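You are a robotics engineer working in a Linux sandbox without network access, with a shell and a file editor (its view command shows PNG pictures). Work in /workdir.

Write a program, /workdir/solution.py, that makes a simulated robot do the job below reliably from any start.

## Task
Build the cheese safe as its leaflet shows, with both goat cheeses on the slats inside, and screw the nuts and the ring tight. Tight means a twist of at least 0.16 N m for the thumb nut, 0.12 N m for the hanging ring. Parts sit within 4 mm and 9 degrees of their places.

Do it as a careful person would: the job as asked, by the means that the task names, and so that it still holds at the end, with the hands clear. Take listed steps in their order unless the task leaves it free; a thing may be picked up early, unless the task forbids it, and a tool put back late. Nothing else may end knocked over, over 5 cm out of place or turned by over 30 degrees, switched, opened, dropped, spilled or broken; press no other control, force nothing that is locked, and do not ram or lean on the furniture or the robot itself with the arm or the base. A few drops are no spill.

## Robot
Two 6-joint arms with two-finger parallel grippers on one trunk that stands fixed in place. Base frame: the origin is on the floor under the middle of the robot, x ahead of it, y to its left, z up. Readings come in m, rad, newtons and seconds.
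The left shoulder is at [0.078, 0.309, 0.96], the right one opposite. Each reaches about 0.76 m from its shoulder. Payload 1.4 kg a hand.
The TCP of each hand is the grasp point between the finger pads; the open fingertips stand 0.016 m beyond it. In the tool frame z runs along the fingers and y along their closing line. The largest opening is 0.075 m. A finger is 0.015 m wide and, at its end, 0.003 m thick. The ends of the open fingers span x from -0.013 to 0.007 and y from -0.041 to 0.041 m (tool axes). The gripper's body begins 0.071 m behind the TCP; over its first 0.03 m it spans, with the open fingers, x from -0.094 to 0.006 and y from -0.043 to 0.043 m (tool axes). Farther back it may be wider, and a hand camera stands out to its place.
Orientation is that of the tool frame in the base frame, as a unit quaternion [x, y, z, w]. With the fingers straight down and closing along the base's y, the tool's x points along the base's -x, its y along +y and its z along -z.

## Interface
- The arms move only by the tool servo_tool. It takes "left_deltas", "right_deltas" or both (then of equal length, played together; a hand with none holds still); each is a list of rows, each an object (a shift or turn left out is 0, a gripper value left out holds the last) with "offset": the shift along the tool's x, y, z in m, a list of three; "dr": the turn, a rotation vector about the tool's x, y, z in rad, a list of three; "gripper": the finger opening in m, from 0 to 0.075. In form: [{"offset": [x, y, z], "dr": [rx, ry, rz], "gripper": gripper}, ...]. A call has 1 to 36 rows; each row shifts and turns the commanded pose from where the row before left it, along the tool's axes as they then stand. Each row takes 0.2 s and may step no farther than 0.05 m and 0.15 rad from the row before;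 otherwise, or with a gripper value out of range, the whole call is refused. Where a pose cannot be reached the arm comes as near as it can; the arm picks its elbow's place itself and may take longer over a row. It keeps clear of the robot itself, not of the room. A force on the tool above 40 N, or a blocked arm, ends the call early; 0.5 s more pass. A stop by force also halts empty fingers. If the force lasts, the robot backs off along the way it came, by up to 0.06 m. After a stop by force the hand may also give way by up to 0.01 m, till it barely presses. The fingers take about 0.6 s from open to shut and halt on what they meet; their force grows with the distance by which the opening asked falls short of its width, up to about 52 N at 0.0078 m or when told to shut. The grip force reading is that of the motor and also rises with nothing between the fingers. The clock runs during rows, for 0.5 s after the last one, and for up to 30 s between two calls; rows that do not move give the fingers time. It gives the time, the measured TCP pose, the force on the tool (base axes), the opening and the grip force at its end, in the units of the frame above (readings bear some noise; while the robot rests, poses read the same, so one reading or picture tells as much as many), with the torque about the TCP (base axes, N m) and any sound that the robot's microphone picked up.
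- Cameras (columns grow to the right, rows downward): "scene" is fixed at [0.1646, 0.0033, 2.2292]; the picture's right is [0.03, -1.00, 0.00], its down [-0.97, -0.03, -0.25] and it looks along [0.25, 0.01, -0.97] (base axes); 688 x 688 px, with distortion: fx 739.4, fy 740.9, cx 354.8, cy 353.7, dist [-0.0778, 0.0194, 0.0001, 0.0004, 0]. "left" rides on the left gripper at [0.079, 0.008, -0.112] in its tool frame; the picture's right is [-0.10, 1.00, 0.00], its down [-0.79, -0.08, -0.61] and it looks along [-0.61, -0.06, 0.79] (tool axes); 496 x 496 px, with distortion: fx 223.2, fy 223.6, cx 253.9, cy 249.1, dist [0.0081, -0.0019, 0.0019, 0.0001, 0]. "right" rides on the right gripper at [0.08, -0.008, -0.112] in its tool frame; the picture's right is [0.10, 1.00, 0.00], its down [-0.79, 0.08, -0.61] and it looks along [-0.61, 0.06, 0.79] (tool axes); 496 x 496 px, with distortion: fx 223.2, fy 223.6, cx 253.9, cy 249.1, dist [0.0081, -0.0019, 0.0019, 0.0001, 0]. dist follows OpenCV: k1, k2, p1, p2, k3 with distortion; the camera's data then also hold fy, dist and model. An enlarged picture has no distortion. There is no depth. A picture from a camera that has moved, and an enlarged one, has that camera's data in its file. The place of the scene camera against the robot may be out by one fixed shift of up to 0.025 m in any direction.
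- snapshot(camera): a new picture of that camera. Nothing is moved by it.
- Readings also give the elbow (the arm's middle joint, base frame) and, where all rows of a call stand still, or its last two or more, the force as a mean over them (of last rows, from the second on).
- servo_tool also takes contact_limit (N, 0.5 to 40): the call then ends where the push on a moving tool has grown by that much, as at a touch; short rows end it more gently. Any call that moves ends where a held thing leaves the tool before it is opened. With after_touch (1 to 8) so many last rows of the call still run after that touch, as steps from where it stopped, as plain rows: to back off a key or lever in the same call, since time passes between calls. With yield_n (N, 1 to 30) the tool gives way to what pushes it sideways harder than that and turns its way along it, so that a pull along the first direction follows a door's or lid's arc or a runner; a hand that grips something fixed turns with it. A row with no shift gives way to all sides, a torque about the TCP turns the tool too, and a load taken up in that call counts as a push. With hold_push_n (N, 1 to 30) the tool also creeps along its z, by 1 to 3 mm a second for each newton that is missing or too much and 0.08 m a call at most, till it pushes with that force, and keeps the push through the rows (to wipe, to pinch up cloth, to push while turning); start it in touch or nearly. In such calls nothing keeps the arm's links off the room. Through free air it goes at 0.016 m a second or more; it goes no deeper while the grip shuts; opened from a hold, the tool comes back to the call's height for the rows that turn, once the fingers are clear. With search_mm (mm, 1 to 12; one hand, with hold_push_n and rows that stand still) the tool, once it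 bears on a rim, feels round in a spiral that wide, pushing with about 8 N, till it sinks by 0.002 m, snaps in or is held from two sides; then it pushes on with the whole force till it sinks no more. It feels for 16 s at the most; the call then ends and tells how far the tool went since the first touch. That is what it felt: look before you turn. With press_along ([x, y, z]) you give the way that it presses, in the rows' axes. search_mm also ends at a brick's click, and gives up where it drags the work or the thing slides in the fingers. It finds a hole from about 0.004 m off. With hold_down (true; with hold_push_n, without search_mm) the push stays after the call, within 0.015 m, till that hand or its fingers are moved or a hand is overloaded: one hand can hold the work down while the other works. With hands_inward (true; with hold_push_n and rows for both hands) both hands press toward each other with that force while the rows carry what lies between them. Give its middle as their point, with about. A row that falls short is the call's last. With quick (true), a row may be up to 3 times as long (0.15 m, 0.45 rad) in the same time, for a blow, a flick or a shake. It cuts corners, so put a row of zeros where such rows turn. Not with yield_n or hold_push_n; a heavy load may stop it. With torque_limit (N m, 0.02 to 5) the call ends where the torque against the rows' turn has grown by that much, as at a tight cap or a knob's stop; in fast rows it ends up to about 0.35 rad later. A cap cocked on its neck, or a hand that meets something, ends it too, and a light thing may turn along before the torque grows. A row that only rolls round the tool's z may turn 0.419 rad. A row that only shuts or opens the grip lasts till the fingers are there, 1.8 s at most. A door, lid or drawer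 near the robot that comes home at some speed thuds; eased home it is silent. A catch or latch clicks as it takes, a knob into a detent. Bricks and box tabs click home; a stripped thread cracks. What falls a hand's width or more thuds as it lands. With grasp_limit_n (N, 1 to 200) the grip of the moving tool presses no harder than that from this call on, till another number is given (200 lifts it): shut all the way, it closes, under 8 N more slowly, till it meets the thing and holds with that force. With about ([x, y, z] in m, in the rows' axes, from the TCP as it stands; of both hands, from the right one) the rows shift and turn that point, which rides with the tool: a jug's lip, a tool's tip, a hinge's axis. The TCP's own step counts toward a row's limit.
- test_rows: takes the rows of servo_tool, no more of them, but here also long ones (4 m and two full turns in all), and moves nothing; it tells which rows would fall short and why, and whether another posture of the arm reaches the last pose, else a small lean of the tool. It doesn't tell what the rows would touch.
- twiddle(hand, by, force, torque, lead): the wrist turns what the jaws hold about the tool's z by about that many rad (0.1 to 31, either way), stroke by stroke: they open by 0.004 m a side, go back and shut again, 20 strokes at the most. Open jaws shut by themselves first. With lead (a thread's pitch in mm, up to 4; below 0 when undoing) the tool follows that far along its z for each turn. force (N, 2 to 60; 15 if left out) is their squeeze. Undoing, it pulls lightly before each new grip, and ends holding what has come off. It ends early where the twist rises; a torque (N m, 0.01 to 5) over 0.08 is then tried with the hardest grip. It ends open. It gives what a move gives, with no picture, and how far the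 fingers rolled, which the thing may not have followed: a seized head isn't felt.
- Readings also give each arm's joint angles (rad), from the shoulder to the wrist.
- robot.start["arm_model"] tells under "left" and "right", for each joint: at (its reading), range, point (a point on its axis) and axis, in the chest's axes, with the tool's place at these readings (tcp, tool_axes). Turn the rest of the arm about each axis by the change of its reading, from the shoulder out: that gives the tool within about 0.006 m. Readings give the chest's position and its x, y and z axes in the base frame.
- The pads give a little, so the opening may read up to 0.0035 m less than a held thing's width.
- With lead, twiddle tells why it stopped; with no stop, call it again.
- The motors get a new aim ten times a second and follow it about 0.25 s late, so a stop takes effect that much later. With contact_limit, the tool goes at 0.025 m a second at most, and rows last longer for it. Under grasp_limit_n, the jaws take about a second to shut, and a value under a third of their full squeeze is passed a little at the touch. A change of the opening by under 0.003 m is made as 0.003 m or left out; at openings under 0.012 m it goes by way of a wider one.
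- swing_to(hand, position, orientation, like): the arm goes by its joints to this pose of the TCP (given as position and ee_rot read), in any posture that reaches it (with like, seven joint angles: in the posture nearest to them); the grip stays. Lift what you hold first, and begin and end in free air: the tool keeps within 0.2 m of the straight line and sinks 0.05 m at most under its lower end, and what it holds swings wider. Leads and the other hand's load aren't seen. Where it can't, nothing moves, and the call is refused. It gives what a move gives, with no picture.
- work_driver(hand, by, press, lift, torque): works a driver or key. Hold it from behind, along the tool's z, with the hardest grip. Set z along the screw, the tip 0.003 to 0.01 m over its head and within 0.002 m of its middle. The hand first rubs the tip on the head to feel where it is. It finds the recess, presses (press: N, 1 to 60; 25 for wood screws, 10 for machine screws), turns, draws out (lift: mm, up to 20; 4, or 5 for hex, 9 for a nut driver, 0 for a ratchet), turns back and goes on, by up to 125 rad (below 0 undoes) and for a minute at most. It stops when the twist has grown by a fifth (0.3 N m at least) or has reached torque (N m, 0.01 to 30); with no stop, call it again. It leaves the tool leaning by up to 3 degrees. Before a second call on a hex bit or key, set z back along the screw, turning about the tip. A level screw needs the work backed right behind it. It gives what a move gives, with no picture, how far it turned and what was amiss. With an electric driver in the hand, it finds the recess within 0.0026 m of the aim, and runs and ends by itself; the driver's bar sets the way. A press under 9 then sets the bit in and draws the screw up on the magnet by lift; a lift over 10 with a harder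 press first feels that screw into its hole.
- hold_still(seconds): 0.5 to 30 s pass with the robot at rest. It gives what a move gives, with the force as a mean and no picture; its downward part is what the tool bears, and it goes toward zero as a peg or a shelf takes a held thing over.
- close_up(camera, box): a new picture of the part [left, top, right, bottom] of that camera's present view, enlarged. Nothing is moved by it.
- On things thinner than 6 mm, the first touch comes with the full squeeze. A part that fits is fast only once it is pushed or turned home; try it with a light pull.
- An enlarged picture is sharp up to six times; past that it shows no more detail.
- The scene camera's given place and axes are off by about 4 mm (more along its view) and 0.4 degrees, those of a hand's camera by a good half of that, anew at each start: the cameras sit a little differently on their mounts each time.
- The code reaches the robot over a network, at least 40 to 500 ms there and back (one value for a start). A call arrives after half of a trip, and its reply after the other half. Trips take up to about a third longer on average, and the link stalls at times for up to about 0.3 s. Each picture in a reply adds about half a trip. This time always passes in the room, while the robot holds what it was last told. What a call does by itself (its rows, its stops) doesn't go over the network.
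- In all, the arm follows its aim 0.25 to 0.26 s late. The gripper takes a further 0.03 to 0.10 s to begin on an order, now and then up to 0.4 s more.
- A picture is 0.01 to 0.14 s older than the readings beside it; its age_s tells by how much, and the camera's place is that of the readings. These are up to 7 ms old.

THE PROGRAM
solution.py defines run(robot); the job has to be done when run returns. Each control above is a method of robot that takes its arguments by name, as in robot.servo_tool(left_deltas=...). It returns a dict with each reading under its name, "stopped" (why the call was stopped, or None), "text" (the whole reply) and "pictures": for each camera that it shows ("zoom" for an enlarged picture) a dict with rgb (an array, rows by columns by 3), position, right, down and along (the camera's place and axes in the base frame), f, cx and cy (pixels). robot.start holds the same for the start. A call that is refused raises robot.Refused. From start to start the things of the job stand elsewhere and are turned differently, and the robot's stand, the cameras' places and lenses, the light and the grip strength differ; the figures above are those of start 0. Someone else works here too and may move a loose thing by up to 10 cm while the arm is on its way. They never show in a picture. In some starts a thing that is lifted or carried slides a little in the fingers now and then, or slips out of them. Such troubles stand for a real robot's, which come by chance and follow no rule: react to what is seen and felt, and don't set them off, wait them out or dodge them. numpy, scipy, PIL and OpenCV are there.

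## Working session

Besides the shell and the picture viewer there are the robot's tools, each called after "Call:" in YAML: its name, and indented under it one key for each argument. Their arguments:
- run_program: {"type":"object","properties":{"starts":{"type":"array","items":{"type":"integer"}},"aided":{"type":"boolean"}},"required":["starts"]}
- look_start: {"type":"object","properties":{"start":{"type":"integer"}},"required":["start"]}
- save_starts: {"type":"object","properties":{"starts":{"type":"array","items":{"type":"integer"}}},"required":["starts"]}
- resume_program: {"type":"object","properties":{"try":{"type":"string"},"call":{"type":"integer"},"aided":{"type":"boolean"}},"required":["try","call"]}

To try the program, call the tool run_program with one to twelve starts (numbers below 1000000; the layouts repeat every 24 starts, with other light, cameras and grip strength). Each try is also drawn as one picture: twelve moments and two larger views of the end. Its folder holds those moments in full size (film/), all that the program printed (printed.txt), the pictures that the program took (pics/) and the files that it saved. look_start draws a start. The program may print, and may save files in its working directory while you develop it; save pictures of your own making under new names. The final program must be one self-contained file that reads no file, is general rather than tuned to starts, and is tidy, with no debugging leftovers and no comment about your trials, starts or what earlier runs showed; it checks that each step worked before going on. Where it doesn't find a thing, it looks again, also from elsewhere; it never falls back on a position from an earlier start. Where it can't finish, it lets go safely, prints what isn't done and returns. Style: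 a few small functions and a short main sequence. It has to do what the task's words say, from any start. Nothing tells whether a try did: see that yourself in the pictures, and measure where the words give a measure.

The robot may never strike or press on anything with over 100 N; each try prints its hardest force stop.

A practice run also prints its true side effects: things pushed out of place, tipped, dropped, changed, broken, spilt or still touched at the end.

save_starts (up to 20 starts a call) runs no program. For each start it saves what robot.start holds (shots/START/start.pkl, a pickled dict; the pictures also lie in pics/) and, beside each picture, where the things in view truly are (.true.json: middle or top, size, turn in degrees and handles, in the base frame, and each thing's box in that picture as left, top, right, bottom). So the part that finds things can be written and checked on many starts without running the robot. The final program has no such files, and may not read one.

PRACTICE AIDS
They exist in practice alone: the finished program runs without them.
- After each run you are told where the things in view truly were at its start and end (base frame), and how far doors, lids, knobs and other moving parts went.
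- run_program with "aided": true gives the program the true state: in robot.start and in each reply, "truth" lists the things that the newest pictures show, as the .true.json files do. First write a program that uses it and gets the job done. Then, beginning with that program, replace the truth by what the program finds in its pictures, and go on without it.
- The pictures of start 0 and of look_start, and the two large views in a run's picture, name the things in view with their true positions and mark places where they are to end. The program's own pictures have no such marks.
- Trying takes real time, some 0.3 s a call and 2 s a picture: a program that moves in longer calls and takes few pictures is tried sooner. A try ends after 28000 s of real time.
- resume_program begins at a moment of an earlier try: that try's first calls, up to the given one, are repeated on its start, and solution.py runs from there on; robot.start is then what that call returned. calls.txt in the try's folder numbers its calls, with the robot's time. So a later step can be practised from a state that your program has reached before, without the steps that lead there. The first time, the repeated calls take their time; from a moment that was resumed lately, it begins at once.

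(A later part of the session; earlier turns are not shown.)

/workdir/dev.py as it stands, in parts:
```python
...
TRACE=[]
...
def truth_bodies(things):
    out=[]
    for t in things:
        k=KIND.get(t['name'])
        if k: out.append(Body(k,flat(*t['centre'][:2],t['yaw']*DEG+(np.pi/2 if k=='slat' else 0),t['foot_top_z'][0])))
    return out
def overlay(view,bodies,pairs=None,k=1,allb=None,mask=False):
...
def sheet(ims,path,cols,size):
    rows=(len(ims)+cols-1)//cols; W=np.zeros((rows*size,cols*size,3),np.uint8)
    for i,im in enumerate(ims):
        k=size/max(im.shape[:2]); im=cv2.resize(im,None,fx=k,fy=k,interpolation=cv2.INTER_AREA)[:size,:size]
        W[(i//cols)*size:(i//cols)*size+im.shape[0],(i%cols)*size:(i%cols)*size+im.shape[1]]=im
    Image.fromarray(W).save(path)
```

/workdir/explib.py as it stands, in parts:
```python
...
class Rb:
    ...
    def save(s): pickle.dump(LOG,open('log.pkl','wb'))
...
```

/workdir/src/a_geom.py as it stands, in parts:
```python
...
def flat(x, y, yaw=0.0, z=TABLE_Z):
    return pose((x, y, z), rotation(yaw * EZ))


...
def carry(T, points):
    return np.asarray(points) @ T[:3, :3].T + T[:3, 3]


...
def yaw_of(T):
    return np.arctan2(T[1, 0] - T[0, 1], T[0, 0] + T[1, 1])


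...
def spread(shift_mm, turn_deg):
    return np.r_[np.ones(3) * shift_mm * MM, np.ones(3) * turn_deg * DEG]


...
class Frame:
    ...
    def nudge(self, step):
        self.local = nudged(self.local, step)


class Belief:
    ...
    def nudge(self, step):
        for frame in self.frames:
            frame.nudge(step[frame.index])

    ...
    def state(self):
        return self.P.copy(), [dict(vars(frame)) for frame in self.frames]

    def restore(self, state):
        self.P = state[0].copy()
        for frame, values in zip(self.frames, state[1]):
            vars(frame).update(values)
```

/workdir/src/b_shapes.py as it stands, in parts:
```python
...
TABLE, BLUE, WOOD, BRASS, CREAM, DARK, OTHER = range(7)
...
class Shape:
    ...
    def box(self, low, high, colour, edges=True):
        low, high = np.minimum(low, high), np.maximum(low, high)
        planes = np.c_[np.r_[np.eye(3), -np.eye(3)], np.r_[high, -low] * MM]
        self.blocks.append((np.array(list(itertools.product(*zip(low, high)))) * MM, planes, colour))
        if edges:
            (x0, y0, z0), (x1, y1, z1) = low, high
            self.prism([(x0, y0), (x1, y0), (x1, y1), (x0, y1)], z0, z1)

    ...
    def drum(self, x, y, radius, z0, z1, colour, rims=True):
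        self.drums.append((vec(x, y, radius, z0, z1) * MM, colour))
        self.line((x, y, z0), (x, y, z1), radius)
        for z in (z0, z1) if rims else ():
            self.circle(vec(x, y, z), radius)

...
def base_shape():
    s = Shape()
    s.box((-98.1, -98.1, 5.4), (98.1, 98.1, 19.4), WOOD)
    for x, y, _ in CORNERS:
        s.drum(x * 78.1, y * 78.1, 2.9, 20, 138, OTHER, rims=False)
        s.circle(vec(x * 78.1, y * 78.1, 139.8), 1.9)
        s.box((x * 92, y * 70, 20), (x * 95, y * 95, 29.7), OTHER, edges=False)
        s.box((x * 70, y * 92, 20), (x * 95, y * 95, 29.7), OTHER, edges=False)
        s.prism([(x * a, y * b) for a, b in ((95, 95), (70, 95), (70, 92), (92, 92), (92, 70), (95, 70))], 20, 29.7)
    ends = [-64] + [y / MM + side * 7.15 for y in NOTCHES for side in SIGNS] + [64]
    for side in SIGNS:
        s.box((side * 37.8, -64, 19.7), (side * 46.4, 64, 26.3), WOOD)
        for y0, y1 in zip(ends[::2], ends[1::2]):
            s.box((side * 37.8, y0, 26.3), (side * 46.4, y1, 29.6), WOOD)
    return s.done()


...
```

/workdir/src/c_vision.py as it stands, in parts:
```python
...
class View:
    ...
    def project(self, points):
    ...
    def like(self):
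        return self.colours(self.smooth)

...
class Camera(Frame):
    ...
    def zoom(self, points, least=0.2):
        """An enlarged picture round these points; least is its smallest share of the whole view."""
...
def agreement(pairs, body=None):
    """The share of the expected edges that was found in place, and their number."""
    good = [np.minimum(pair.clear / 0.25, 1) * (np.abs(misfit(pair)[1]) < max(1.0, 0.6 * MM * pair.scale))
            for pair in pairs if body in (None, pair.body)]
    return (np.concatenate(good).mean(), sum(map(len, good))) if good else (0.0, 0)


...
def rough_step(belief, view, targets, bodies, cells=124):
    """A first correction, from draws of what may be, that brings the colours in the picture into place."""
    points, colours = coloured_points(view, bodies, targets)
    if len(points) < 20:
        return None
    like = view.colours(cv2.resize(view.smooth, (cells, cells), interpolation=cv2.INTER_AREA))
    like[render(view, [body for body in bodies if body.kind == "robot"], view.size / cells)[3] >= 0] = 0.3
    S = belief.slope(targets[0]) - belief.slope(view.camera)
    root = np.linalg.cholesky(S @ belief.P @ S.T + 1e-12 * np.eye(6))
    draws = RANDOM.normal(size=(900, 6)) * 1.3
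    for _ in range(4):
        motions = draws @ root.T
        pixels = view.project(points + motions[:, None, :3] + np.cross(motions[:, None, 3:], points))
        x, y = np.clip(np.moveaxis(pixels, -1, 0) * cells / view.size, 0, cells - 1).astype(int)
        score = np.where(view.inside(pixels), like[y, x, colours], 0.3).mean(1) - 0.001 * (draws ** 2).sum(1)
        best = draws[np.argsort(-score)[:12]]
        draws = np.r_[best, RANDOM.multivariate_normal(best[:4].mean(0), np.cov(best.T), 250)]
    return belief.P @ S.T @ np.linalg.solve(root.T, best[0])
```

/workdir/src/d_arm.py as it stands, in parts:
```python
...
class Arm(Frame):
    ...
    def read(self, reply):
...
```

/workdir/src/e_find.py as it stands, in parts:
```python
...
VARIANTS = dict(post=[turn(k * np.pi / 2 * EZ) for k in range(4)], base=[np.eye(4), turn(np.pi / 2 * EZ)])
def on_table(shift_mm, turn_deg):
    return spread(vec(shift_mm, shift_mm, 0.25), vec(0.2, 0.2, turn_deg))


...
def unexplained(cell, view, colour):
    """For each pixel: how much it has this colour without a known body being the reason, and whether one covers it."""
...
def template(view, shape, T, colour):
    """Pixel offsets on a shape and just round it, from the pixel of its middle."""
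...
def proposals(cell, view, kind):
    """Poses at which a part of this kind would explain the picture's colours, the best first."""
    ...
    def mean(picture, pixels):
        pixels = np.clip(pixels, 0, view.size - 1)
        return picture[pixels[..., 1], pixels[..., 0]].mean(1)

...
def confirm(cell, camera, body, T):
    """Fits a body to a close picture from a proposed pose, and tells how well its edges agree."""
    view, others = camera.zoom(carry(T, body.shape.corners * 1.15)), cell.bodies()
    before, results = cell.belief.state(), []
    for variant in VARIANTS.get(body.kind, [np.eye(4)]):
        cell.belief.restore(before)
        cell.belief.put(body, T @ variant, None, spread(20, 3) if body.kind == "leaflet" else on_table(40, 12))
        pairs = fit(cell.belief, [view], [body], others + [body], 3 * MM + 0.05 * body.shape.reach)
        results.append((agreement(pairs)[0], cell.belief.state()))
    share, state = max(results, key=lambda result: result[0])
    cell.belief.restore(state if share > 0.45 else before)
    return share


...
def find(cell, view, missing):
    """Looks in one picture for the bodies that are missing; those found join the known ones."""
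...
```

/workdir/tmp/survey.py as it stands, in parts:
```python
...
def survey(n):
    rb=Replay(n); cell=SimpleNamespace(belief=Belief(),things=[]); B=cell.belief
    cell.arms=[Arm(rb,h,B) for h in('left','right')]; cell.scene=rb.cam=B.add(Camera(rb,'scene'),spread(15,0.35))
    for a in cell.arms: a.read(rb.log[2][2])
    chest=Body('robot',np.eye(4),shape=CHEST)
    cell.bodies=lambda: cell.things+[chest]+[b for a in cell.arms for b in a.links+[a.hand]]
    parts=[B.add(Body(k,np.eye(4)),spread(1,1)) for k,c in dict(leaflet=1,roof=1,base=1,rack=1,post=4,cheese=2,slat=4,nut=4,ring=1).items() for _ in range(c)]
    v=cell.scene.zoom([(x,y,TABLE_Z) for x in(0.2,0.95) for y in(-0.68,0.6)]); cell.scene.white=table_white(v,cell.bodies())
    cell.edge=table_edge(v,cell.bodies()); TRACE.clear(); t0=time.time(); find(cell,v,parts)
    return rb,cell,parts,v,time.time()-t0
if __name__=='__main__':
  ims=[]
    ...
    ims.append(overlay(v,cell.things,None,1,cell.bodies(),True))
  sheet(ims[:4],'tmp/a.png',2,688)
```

View /workdir/start0/pics/000_scene.png

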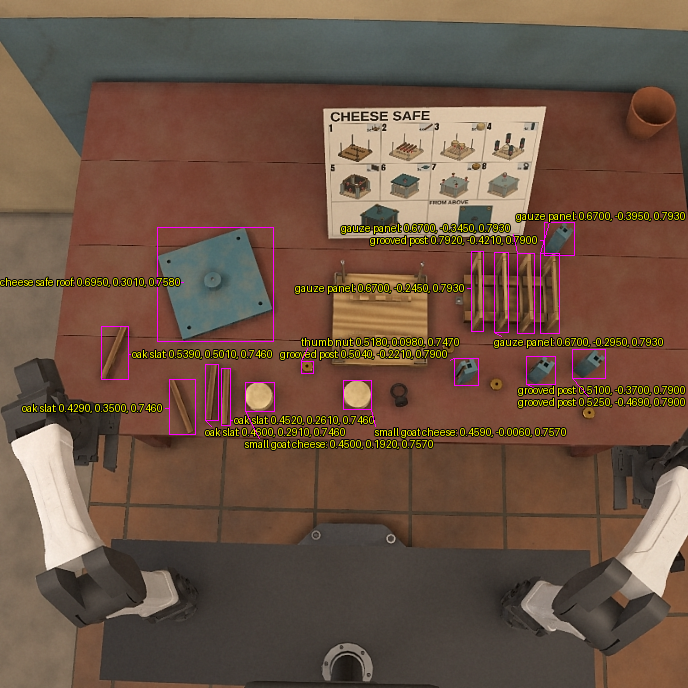

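View /workdir/runs/003_start0/pics/002_zoom.png

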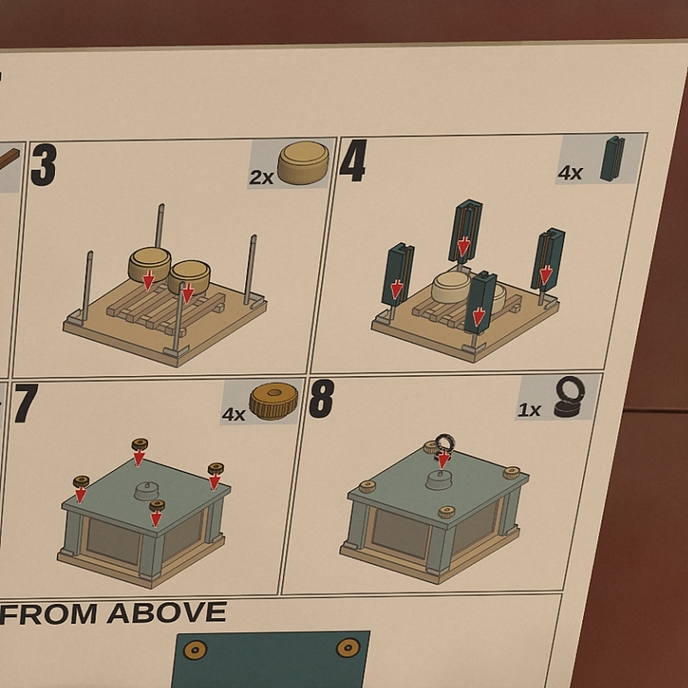

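```bash
cd /workdir; cat explib.py e6.py mk.sh; ls runs/009_start0 runs/009_start0/pics; cat shots/0/pics/*scene*.true.json | head -c 1500
```

```text
import pickle, time
np.set_printoptions(precision=4,suppress=True,linewidth=150)
LOG=[]
def slim(r):
    o={k:v for k,v in r.items() if k!='pictures'}
    o['pictures']={c:{k:v for k,v in p.items() if k!='rgb'} for c,p in r.get('pictures',{}).items()}
    return o
class Rb:
    def __init__(s,robot):
        s.r=robot; s.last=dict(robot.start); s.ch={h:Chain(robot.start,h) for h in ('left','right')}; s.n=0
        LOG.append(('start',{},slim(robot.start)))
    def call(s,name,**k):
        r=getattr(s.r,name)(**k); s.n+=1
        LOG.append((name,k,slim(r))); s.last.update({a:b for a,b in r.items()})
        return r
    def pose(s,h): return np.array(s.last[h+'_position']),Rot.from_quat(s.last[h+'_ee_rot']).as_matrix()
    def q(s,h): return np.array(s.last[h+'_joint angles'])[J]
    def swing(s,h,p,R):
        try:
            return s.call('swing_to',hand=h,position=[float(v) for v in p],orientation=[float(v) for v in Rot.from_matrix(R).as_quat()])
        except s.r.Refused as e: print('refused',e)
    def rows(s,h,rows,**k): return s.call('servo_tool',**{h+'_deltas':rows},**k)
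    def show(s,h,tag=''):
        p,R=s.pose(h); print(s.n,tag,'t',s.last['time_s'],p,np.degrees(Rot.from_matrix(R@np.diag([-1.,1,-1])).as_euler('xyz')).round(2),'F',s.last[h+'_wrist_force'],'gap',s.last[h+'_finger_gap'],s.last['stopped'])
    def save(s): pickle.dump(LOG,open('log.pkl','wb'))
def line(b,h,p,R=None,step=0.02,grip=None,tail=1,**k):
    p0,R0=b.cmd[h]
    if R is None: R=R0
    p=np.array(p,float); rv=Rot.from_matrix(R0.T@R).as_rotvec()
    n=max(1,int(np.ceil(max(np.linalg.norm(p-p0)/step,np.linalg.norm(rv)/0.12))))
    rows=[];Rc=R0
    for i in range(n):
        row={'offset':[float(v) for v in Rc.T@(p-p0)/n],'dr':[float(v) for v in rv/n]}
        if grip is not None: row['gripper']=grip
        rows.append(row); Rc=Rc@rotv(rv/n)
    r=b.rows(h,rows+[{}]*tail,**k); b.cmd[h]=(p,R)
    return r
def swing(b,h,p,R):
    if not hasattr(b,'cmd'): b.cmd={}
    r=b.swing(h,p,R)
    if r is not None: b.cmd[h]=(np.array(p,float),R)
    return r
def look_R(side,cam_pos,target,roll_hint):
    along_t=np.array([-0.61,-0.06 if side=='left' else 0.06,0.79]); along_t/=np.linalg.norm(along_t)
    d=np.array(target,float)-cam_pos; d/=np.linalg.norm(d)
    Q=Rot.align_vectors([d],[roll_hint@along_t])[0].as_matrix()
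    R=Q@roll_hint
    return np.array(cam_pos)-R@np.array([0.08,0.008 if side=='left' else -0.008,-0.112]),R
rad=np.radians
def proj(p,P):
    d=np.array(P)-p['position']; z=d@p['along']; x=d@p['right']/z; y=d@p['down']/z
    k1,k2=p['dist'][:2]; r2=x*x+y*y; g=1+k1*r2+k2*r2*r2
    return np.stack([p['f']*x*g+p['cx'],p['f']*y*g+p['cy']],-1)
def run(robot):
    b=Rb(robot); t0=time.time()
    try:
        for h,s in (('left',1),('right',-1)):
            swing(b,h,[0.22,s*0.55,1.02],tool(s*rad(60),0))
        p=b.call('snapshot',camera='scene')['pictures']['scene']
        for k in ('position','right','down','along'): p[k]=np.array(p[k])
        for x in (0.40,0.72):
            for y in (0.4,0,-0.4):
                uv=proj(p,[[x+a,y+c,z] for a in (-.25,.25) for c in (-.25,.25) for z in (.74,)])
                c=(uv.min(0)+uv.max(0))/2; r=min((uv.max(0)-uv.min(0)).max()/2,170); c=np.clip(c,r,688-r)
                b.call('close_up',camera='scene',box=[int(c[0]-r),int(c[1]-r),int(c[0]+r),int(c[1]+r)])
        for h,s in (('left',1),('right',-1)):
            for P,yaw,pitch in (([0.33,s*0.28,1.0],-s*25,0),([0.40,s*0.15,0.98],s*20,15),([0.45,s*0.35,1.0],-s*65,15)):
                swing(b,h,P,tool(rad(yaw),rad(pitch)))
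                b.call('snapshot',camera=h)
            b.call('close_up',camera=h,box=[160,170,350,360])
            swing(b,h,[0.22,s*0.55,1.02],tool(s*rad(60),0))
    finally:
        b.save(); print('real',round(time.time()-t0),'sim',b.last['time_s'])
#!/bin/bash
cat "$@" > /workdir/solution.py
runs/009_start0:
calls.txt
film
film.png
log.pkl
pics
printed.txt
solution.py

runs/009_start0/pics:
000_left.json
000_left.png
000_right.json
000_right.png
000_scene.json
000_scene.png
003_scene.json
003_scene.png
004_zoom.json
004_zoom.png
005_zoom.json
005_zoom.png
006_zoom.json
006_zoom.png
007_zoom.json
007_zoom.png
008_zoom.json
008_zoom.png
009_zoom.json
009_zoom.png
012_left.json
012_left.png
014_left.json
014_left.png
016_left.json
016_left.png
017_zoom.json
017_zoom.png
021_right.json
021_right.png
023_right.json
023_right.png
025_right.json
025_right.png
027_zoom.json
027_zoom.png
{"time_s": 0.0, "things": [{"name": "grooved post", "centre": [0.51, -0.37, 0.79], "size": [0.026, 0.026, 0.1], "yaw": -33.0, "tilt": 0, "foot_top_z": [0.74, 0.84], "box": [526, 356, 555, 384]}, {"name": "gauze panel", "centre": [0.67, -0.245, 0.793], "size": [0.139, 0.006, 0.099], "yaw": 0.0, "tilt": 0, "foot_top_z": [0.744, 0.843], "box": [471, 251, 483, 331]}, {"name": "oak slat", "centre": [0.539, 0.501, 0.746], "size": [0.012, 0.116, 0.012], "yaw": 73.0, "tilt": 0, "foot_top_z": [0.74, 0.752], "box": [101, 326, 128, 379]}, {"name": "grooved post", "centre": [0.504, -0.221, 0.79], "size": [0.026, 0.026, 0.1], "yaw": 21.0, "tilt": 0, "foot_top_z": [0.74, 0.84], "box": [454, 358, 478, 385]}, {"name": "gauze panel", "centre": [0.67, -0.295, 0.793], "size": [0.139, 0.006, 0.099], "yaw": 0.0, "tilt": 0, "foot_top_z": [0.744, 0.843], "box": [494, 252, 508, 332]}, {"name": "oak slat", "centre":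 [0.429, 0.35, 0.746], "size": [0.012, 0.116, 0.012], "yaw": -65.0, "tilt": 0, "foot_top_z": [0.74, 0.752], "box": [169, 379, 195, 434]}, {"name": "grooved post", "centre": [0.792, -0.421, 0.79], "size": [0.026, 0.026, 0.1], "yaw": -42.0, "tilt": 0, "foot_top_z": [0.74, 0.84], "box": [544, 222, 574, 255]}, {"name": "gauze panel", "centre": [0.67, -0.345, 0.793], "size": [0.139, 0.006, 0.099], "yaw": 0.0, "tilt": 0, "foot_top_z": [0.744, 0.843], "box": [517, 253, 534, 333]}, {"name": "oak slat", "centre": [0.46, 0.291, 0.746], "size": [0.012, 0.116, 0.012], "yaw": -92.0, "tilt": 0, "foot_to
```

```bash
cd /workdir; export OMP_NUM_THREADS=1 OPENBLAS_NUM_THREADS=1; cat > tmp/t1.py <<'E'
src=open('tmp/survey.py').read().split("if __name__")[0].replace("find(cell,v,parts)","find(cell,v,parts[:2])"); exec(src)
ims=[]
for n in (0,3):
    rb,cell,parts,v,dt=survey(n); base=parts[2]
    for sc,T in proposals(cell,v,'base')[:2]:
        print(sc,T[:3,3],yaw_of(T)/DEG)
    sc,T=proposals(cell,v,'base')[0]
    view=cell.scene.zoom(carry(T,base.shape.corners*1.15)); st=cell.belief.state()
    cell.belief.put(base,T,None,on_table(40,12)); ims.append(overlay(view,[base],None,1,cell.bodies()+[base]))
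    pairs=fit(cell.belief,[view],[base],cell.bodies()+[base],3*MM+0.05*base.shape.reach); print(agreement(pairs),base.p,yaw_of(base.T)/DEG)
    ims.append(overlay(view,[base],None,1,cell.bodies()+[base]))
sheet(ims,'tmp/a.png',2,600)
E
python3 tmp/t1.py
```

```text
0.49810032355308026 [ 0.6211 -0.0358  0.7346] 10.0
0.48046336558340313 [ 0.6211 -0.0358  0.7346] 80.0
(np.float64(0.25425203096646815), 844) [ 0.6182 -0.038   0.7346] 6.658099670038892
0.5765177902775372 [ 0.57   -0.1028  0.7346] 0.0
0.5647820693068076 [ 0.57   -0.1028  0.7346] 85.0
(np.float64(0.323648283518196), 801) [ 0.5724 -0.1025  0.7347] -0.011021688741378708
```

View /workdir/tmp/a.png

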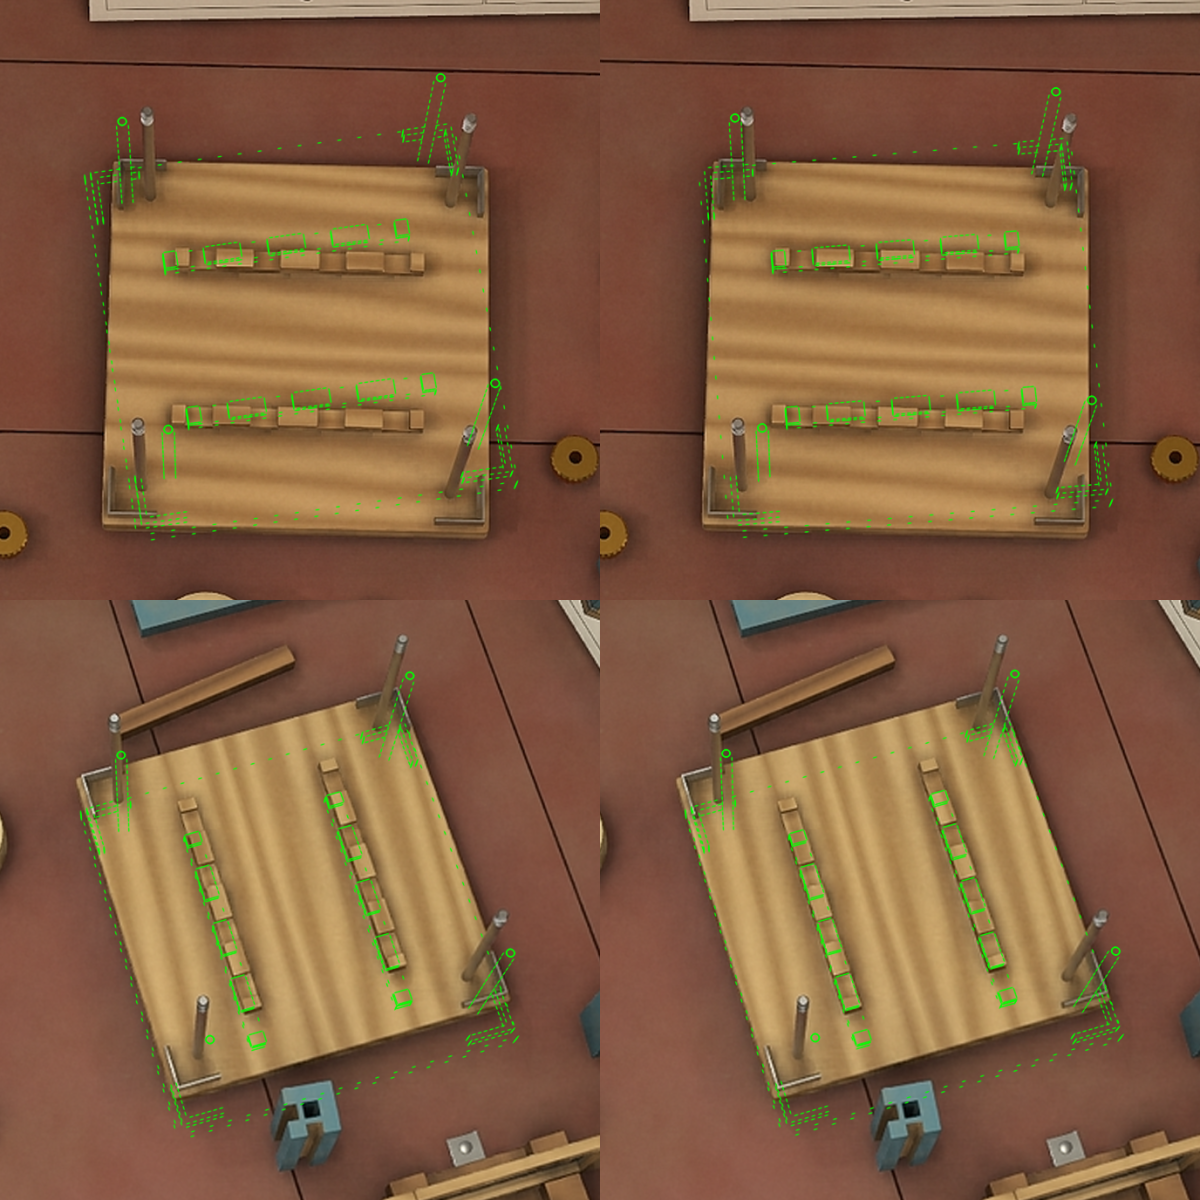

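```bash
cd /workdir; export OMP_NUM_THREADS=1 OPENBLAS_NUM_THREADS=1; cat > tmp/t1.py <<'E'
src=open('tmp/survey.py').read().split("if __name__")[0].replace("find(cell,v,parts)","pass"); exec(src)
ims=[]
PAL=np.array([(120,0,0),(0,100,255),(0,200,0),(255,255,0),(255,255,255),(0,0,0),(128,128,128)],float)
for n in (0,3,5,9):
    rb,cell,parts,v,dt=survey(n)
    ims.append((v.like@PAL).astype(np.uint8)[150:520])
    print(n,cell.scene.white)
    if n<4:
        px=v.project(np.array([[0.62 if n==0 else .57,-0.036 if n==0 else -.1,0.76]]))[0].astype(int)
        r,g,b=np.moveaxis(np.log(v.smooth[px[1]-12:px[1]+12,px[0]-12:px[0]+12]+2)-cell.scene.white,-1,0)
        for a in (r-g,b-g,(r+g+b)/3): print(np.percentile(a,[5,50,95]))
Image.fromarray(np.vstack([np.hstack(ims[:2]),np.hstack(ims[2:])])).save('tmp/a.png')
E
python3 tmp/t1.py
```

```text
0 [4.7886 4.2837 4.0229]
[-0.242  -0.2175 -0.1764]
[-0.2723 -0.226  -0.2   ]
[0.2744 0.4409 0.5317]
3 [4.8466 4.4205 4.194 ]
[-0.2292 -0.1965 -0.1597]
[-0.2633 -0.2297 -0.1924]
[0.1393 0.404  0.5372]
5 [4.886  4.5524 4.4774]
9 [4.8188 4.3586 4.0918]
```

View /workdir/tmp/a.png

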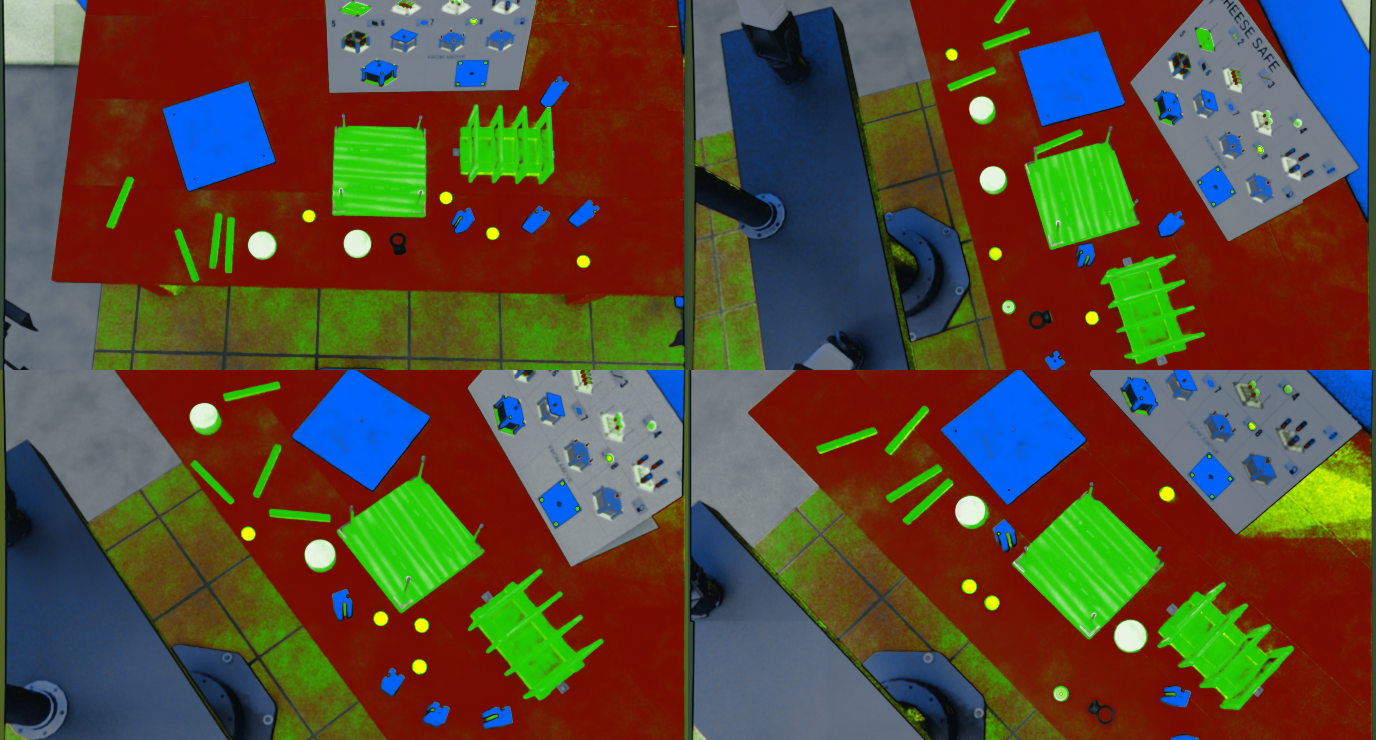

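```bash
cd /workdir; export OMP_NUM_THREADS=1 OPENBLAS_NUM_THREADS=1; cat > tmp/t1.py <<'E'
src=open('tmp/survey.py').read().split("if __name__")[0].replace("find(cell,v,parts)","find(cell,v,parts[:2])"); exec(src)
rb,cell,parts,v,dt=survey(0)
like,cov=unexplained(cell,v,WOOD)
sc,T=proposals(cell,v,'base')[0]
on,ar=template(v,SHAPES['base'],T,WOOD); c=v.project(carry(T,SHAPES['base'].middle)).astype(int)
im=np.dstack([like*255,like*255,cov*255]).astype(np.uint8)
for p in on+c: im[p[1],p[0]]=(255,0,0)
for p in ar+c: im[p[1],p[0]]=(0,255,0)
Image.fromarray(cv2.resize(im[150:450,200:600],None,fx=2,fy=2,interpolation=0)).save('tmp/a.png')
E
python3 tmp/t1.py
```

```text
(no output)
```

View /workdir/tmp/a.png

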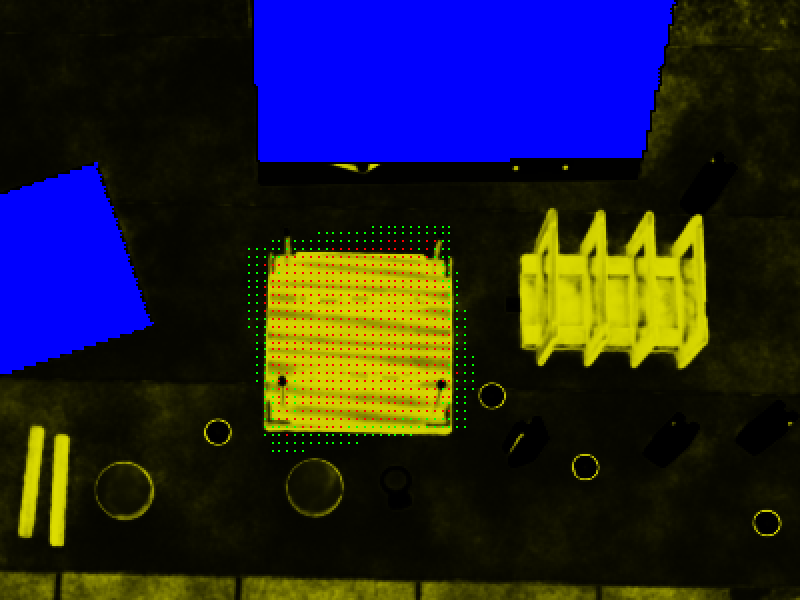

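```bash
cd /workdir; export OMP_NUM_THREADS=1 OPENBLAS_NUM_THREADS=1; cat > tmp/t1.py <<'E'
src=open('tmp/survey.py').read().split("if __name__")[0].replace("find(cell,v,parts)","find(cell,v,parts[:2])"); exec(src)
rb,cell,parts,v,dt=survey(0)
print(TRACE)
like,cov=unexplained(cell,v,WOOD)
for yaw in (0,5,10):
  for x in (0.61,0.62,0.63):
    T=flat(x,-0.036,yaw*DEG)
    on,ar=template(v,SHAPES['base'],T,WOOD); c=v.project(carry(T,SHAPES['base'].middle)).astype(int)
    print(yaw,x,len(on),len(ar),like[(on+c)[:,1],(on+c)[:,0]].mean(),like[(ar+c)[:,1],(ar+c)[:,0]].mean(),np.ptp(on,axis=0))
E
python3 tmp/t1.py
```

```text
[('find', 'roof', np.float64(0.93), np.float64(0.96)), ('find', 'leaflet', np.float64(0.55), np.float64(1.0))]
0 0.61 637 242 0.7503434502937866 0.13428403581085868 [88 88]
0 0.62 633 242 0.7080503770033528 0.20156967197913223 [88 89]
0 0.63 630 241 0.690317031872694 0.2513598380735514 [88 89]
5 0.61 592 236 0.7292410159504299 0.1620287613263927 [91 91]
5 0.62 590 237 0.7103812959334159 0.2068395388258516 [91 91]
5 0.63 588 239 0.688839528961777 0.24533720804327516 [91 91]
10 0.61 514 237 0.7271715441559767 0.2003718716877283 [97 93]
10 0.62 518 243 0.7158463518120232 0.2170512291919273 [98 97]
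10 0.63 514 245 0.6946308601621175 0.26371265136519906 [97 97]
```

```bash
cd /workdir; export OMP_NUM_THREADS=1 OPENBLAS_NUM_THREADS=1; python3 - <<'E'
import re
def sub(f,a,b):
    s=open(f).read(); assert a in s,(f,a); open(f,'w').write(s.replace(a,b))
sub('src/b_shapes.py',"""        s.drum(x * 78.1, y * 78.1, 2.9, 20, 138, OTHER, rims=False)
""","""        s.box((x * 70, y * 70, 0), (x * 86, y * 86, 5.4), OTHER, edges=False)
        s.drum(x * 78.1, y * 78.1, 2.9, 20, 138, OTHER, rims=False)
""")
sub('src/e_find.py',"""    before, results = cell.belief.state(), []
    for variant in VARIANTS.get(body.kind, [np.eye(4)]):
        cell.belief.restore(before)
        cell.belief.put(body, T @ variant, None, spread(20, 3) if body.kind == "leaflet" else on_table(40, 12))
""","""    before, results = cell.belief.state(), []
    cell.belief.put(body, T, None, on_table(3 + 70 * body.shape.reach, 5))
    cell.belief.nudge(rough_step(cell.belief, view, [body], others + [body]))
    T = body.T
    for variant in VARIANTS.get(body.kind, [np.eye(4)]):
        cell.belief.restore(before)
        cell.belief.put(body, T @ variant, None, spread(20, 3) if body.kind == "leaflet" else on_table(40, 12))
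""")
sub('src/c_vision.py',"""    if len(points) < 20:
        return None
""","""    if len(points) < 20:
        return np.zeros(len(belief.P))
""")
E
cat > tmp/t2.py <<'E'
exec(open('tmp/survey.py').read().split("if __name__")[0])
for n in map(int,sys.argv[1:]):
    rb,cell,parts,v,dt=survey(n)
    tb=truth_bodies(json.load(open(f'shots/{n}/pics/000_scene.true.json'))['things'])
    d=np.array([min([b.p-t.p for b in cell.things if b.kind==t.kind] or [np.ones(3)],key=np.linalg.norm) for t in tb if t.kind!='panel'])*1e3
    m=np.median(d,0)
    print(n,'%.0fs'%dt,rb.n,'off',m.round(0),'worst %.0f'%np.abs(d-m).max(),'missing',[b.kind for b in parts if b not in cell.things],' '.join(f'{k[:2]}{int(a*100)}/{int(b*100)}' for _,k,a,b in TRACE if b<0.7),flush=True)
    pickle.dump([(b.kind,b.T) for b in cell.things]+[('edge',cell.edge),('off',m)],open(f'tmp/lay{n}.pkl','wb'))
    Image.fromarray(overlay(v,cell.things,None,1,cell.bodies(),True)).save(f'tmp/lay{n}.png')
E
(python3 tmp/t2.py $(seq 0 11) > tmp/o1.txt 2>&1 &) ; python3 tmp/t2.py $(seq 12 23) > tmp/o2.txt 2>&1; sleep 15; cat tmp/o1.txt tmp/o2.txt
```

```text
0 21s 23 off [-9. 14. -0.] worst 4 missing [] sl67/62 sl60/68 sl57/62 sl48/64 nu78/64 nu77/69 nu28/17 nu24/32 nu23/24
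1 31s 32 off [-14.  16.   0.] worst 421 missing ['post', 'post', 'post', 'nut', 'nut'] ra67/65 po44/12 po42/11 po41/13 po40/17 po41/14 po40/45 po39/12 po38/23 ch72/68 ch63/34 ch49/20 ch47/18 ch44/15 sl59/64 nu78/57 nu78/62 nu28/25 nu27/20 nu28/27 nu27/26 nu25/17
2 18s 23 off [ 2.  6. -0.] worst 2 missing ['nut'] sl60/67 sl59/52 nu82/67 nu71/45 nu71/26 nu23/16 nu71/32
3 18s 20 off [ 1. 13. -0.] worst 2 missing ['nut'] ba57/51 ch59/24 nu78/54 nu63/45
4 25s 26 off [-10.  15.   0.] worst 3 missing [] ba54/44 le56/12 le42/63 ch45/18 ch44/19 ch43/22 sl57/65 nu85/48 nu72/48 nu26/10 nu78/46
5 20s 23 off [ 1. 15.  0.] worst 1 missing ['leaflet'] ba57/68 le45/30 le38/12 le33/5 le30/35 nu83/63 nu82/66 nu78/57
6 18s 22 off [-12. -15.  -0.] worst 218 missing ['nut', 'nut'] sl62/67 nu86/39 nu78/19 nu75/54 nu86/36 nu78/22 ri47/69
7 18s 20 off [-15.  -7.  -0.] worst 1 missing ['nut'] ba63/67 ra59/63 ch62/69 sl60/69 nu78/51 nu78/55 nu70/61 nu47/30
8 24s 25 off [ 3. -9. -0.] worst 4 missing ['nut'] po45/15 po42/9 po39/7 po38/14 sl64/53 nu76/41 nu74/46 nu76/32
9 25s 25 off [-8. 12.  0.] worst 201 missing ['leaflet', 'nut'] le56/38 le55/30 le55/13 le40/30 nu74/49 nu73/55 nu23/21 nu74/52 nu23/17 nu23/21
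10 36s 28 off [-1. -6. -0.] worst 2 missing [] ba66/68 po43/15 po38/10 po36/24 po34/9 sl68/64 sl64/41 sl60/48 sl60/46 sl43/30 sl33/8 sl32/28 sl64/47 nu83/55 nu81/50 nu79/47 nu75/66 ri57/66
11 26s 21 off [-13.   3.   0.] worst 1 missing [] ba57/69 po57/25 sl72/62 sl65/51 sl62/56 sl40/46 nu80/62
12 28s 20 off [-9. -1.  0.] worst 62 missing ['nut'] sl67/65 sl65/65 sl63/59 sl62/60 nu83/61 nu77/46 nu67/43
13 27s 21 off [-5. 25.  0.] worst 2 missing [] le55/36 le52/65 sl66/57 sl66/59 nu80/50 nu80/64
14 27s 29 off [18.  9.  0.] worst 101 missing ['leaflet', 'nut'] le53/28 le45/13 le42/10 le34/6 po63/17 po52/34 po43/37 po43/25 po62/18 sl66/53 sl63/65 sl60/57 sl57/67 nu82/62 nu78/55 nu74/51 nu78/22 nu22/17
15 39s 45 off [-5.  9. -0.] worst 83 missing ['leaflet', 'post', 'nut'] le56/9 le55/15 le38/13 le37/15 po50/20 po43/28 po42/17 po40/6 po62/25 po62/31 po43/21 po40/7 ch34/24 ch28/12 ch28/9 ch28/16 sl56/65 sl52/60 nu78/66 nu30/19 nu25/43 nu24/30 nu23/21 nu30/18 nu25/47 nu24/20 nu23/18 nu22/6 nu30/41 nu24/22 nu23/9 nu22/6
16 32s 32 off [ -1. -13.  -0.] worst 84 missing ['rack', 'post', 'nut'] ra34/33 ra30/14 ra30/27 ra28/8 po45/41 po37/21 po37/0 po34/19 po48/42 po45/30 po43/36 po38/21 sl59/67 sl57/37 sl55/69 sl54/65 nu23/9 nu23/8 ri60/69
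17 24s 24 off [9. 8. 0.] worst 2 missing ['leaflet'] ba61/66 le56/41 le56/41 le43/39 le35/12 sl66/62 sl63/65 nu85/55 nu84/52 nu84/50 nu24/18 nu50/45
18 23s 23 off [ -1. -10.   0.] worst 2 missing [] ba64/69 po50/15 sl63/69 sl61/51 sl61/60 nu80/62 nu77/65 nu74/54 nu32/16 nu25/43 nu79/60
19 32s 30 off [ 9.  4. -0.] worst 150 missing ['slat', 'nut'] ba64/68 le55/36 le51/52 po59/11 sl57/47 sl56/41 sl28/19 sl28/28 sl27/18 sl56/41 sl27/21 sl24/18 sl23/18 nu84/53 nu79/62 nu78/34 nu78/50 nu78/42
20 22s 23 off [ 1. -8. -0.] worst 3 missing ['nut'] ra61/66 nu81/40 nu80/47 nu77/45 nu81/41 nu77/53 nu70/56 nu81/37
21 25s 29 off [-16.  -8.  -0.] worst 225 missing ['nut', 'nut'] po44/12 po44/19 po38/7 po37/6 nu88/38 nu83/60 nu83/44 nu73/39 nu88/39 nu83/54 nu73/36 nu88/45 nu73/39
22 25s 26 off [ 9. -2. -0.] worst 1 missing [] ch49/27 ch48/26 ch42/26 ch40/14 sl63/60 sl63/65 sl57/65 nu81/62 nu25/16 nu23/32
23 21s 22 off [ -3. -14.   0.] worst 134 missing ['nut'] le54/32 le54/68 nu84/19 nu78/53 nu77/47 nu76/64 nu84/14
```

```bash
cd /workdir; export OMP_NUM_THREADS=1 OPENBLAS_NUM_THREADS=1; python3 - <<'E'
exec(open('/workdir/dev.py').read())
sheet([np.array(Image.open(f'tmp/lay{n}.png')) for n in (1,15,16,9)],'tmp/a.png',2,688)
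E
```

```text
(no output)
```

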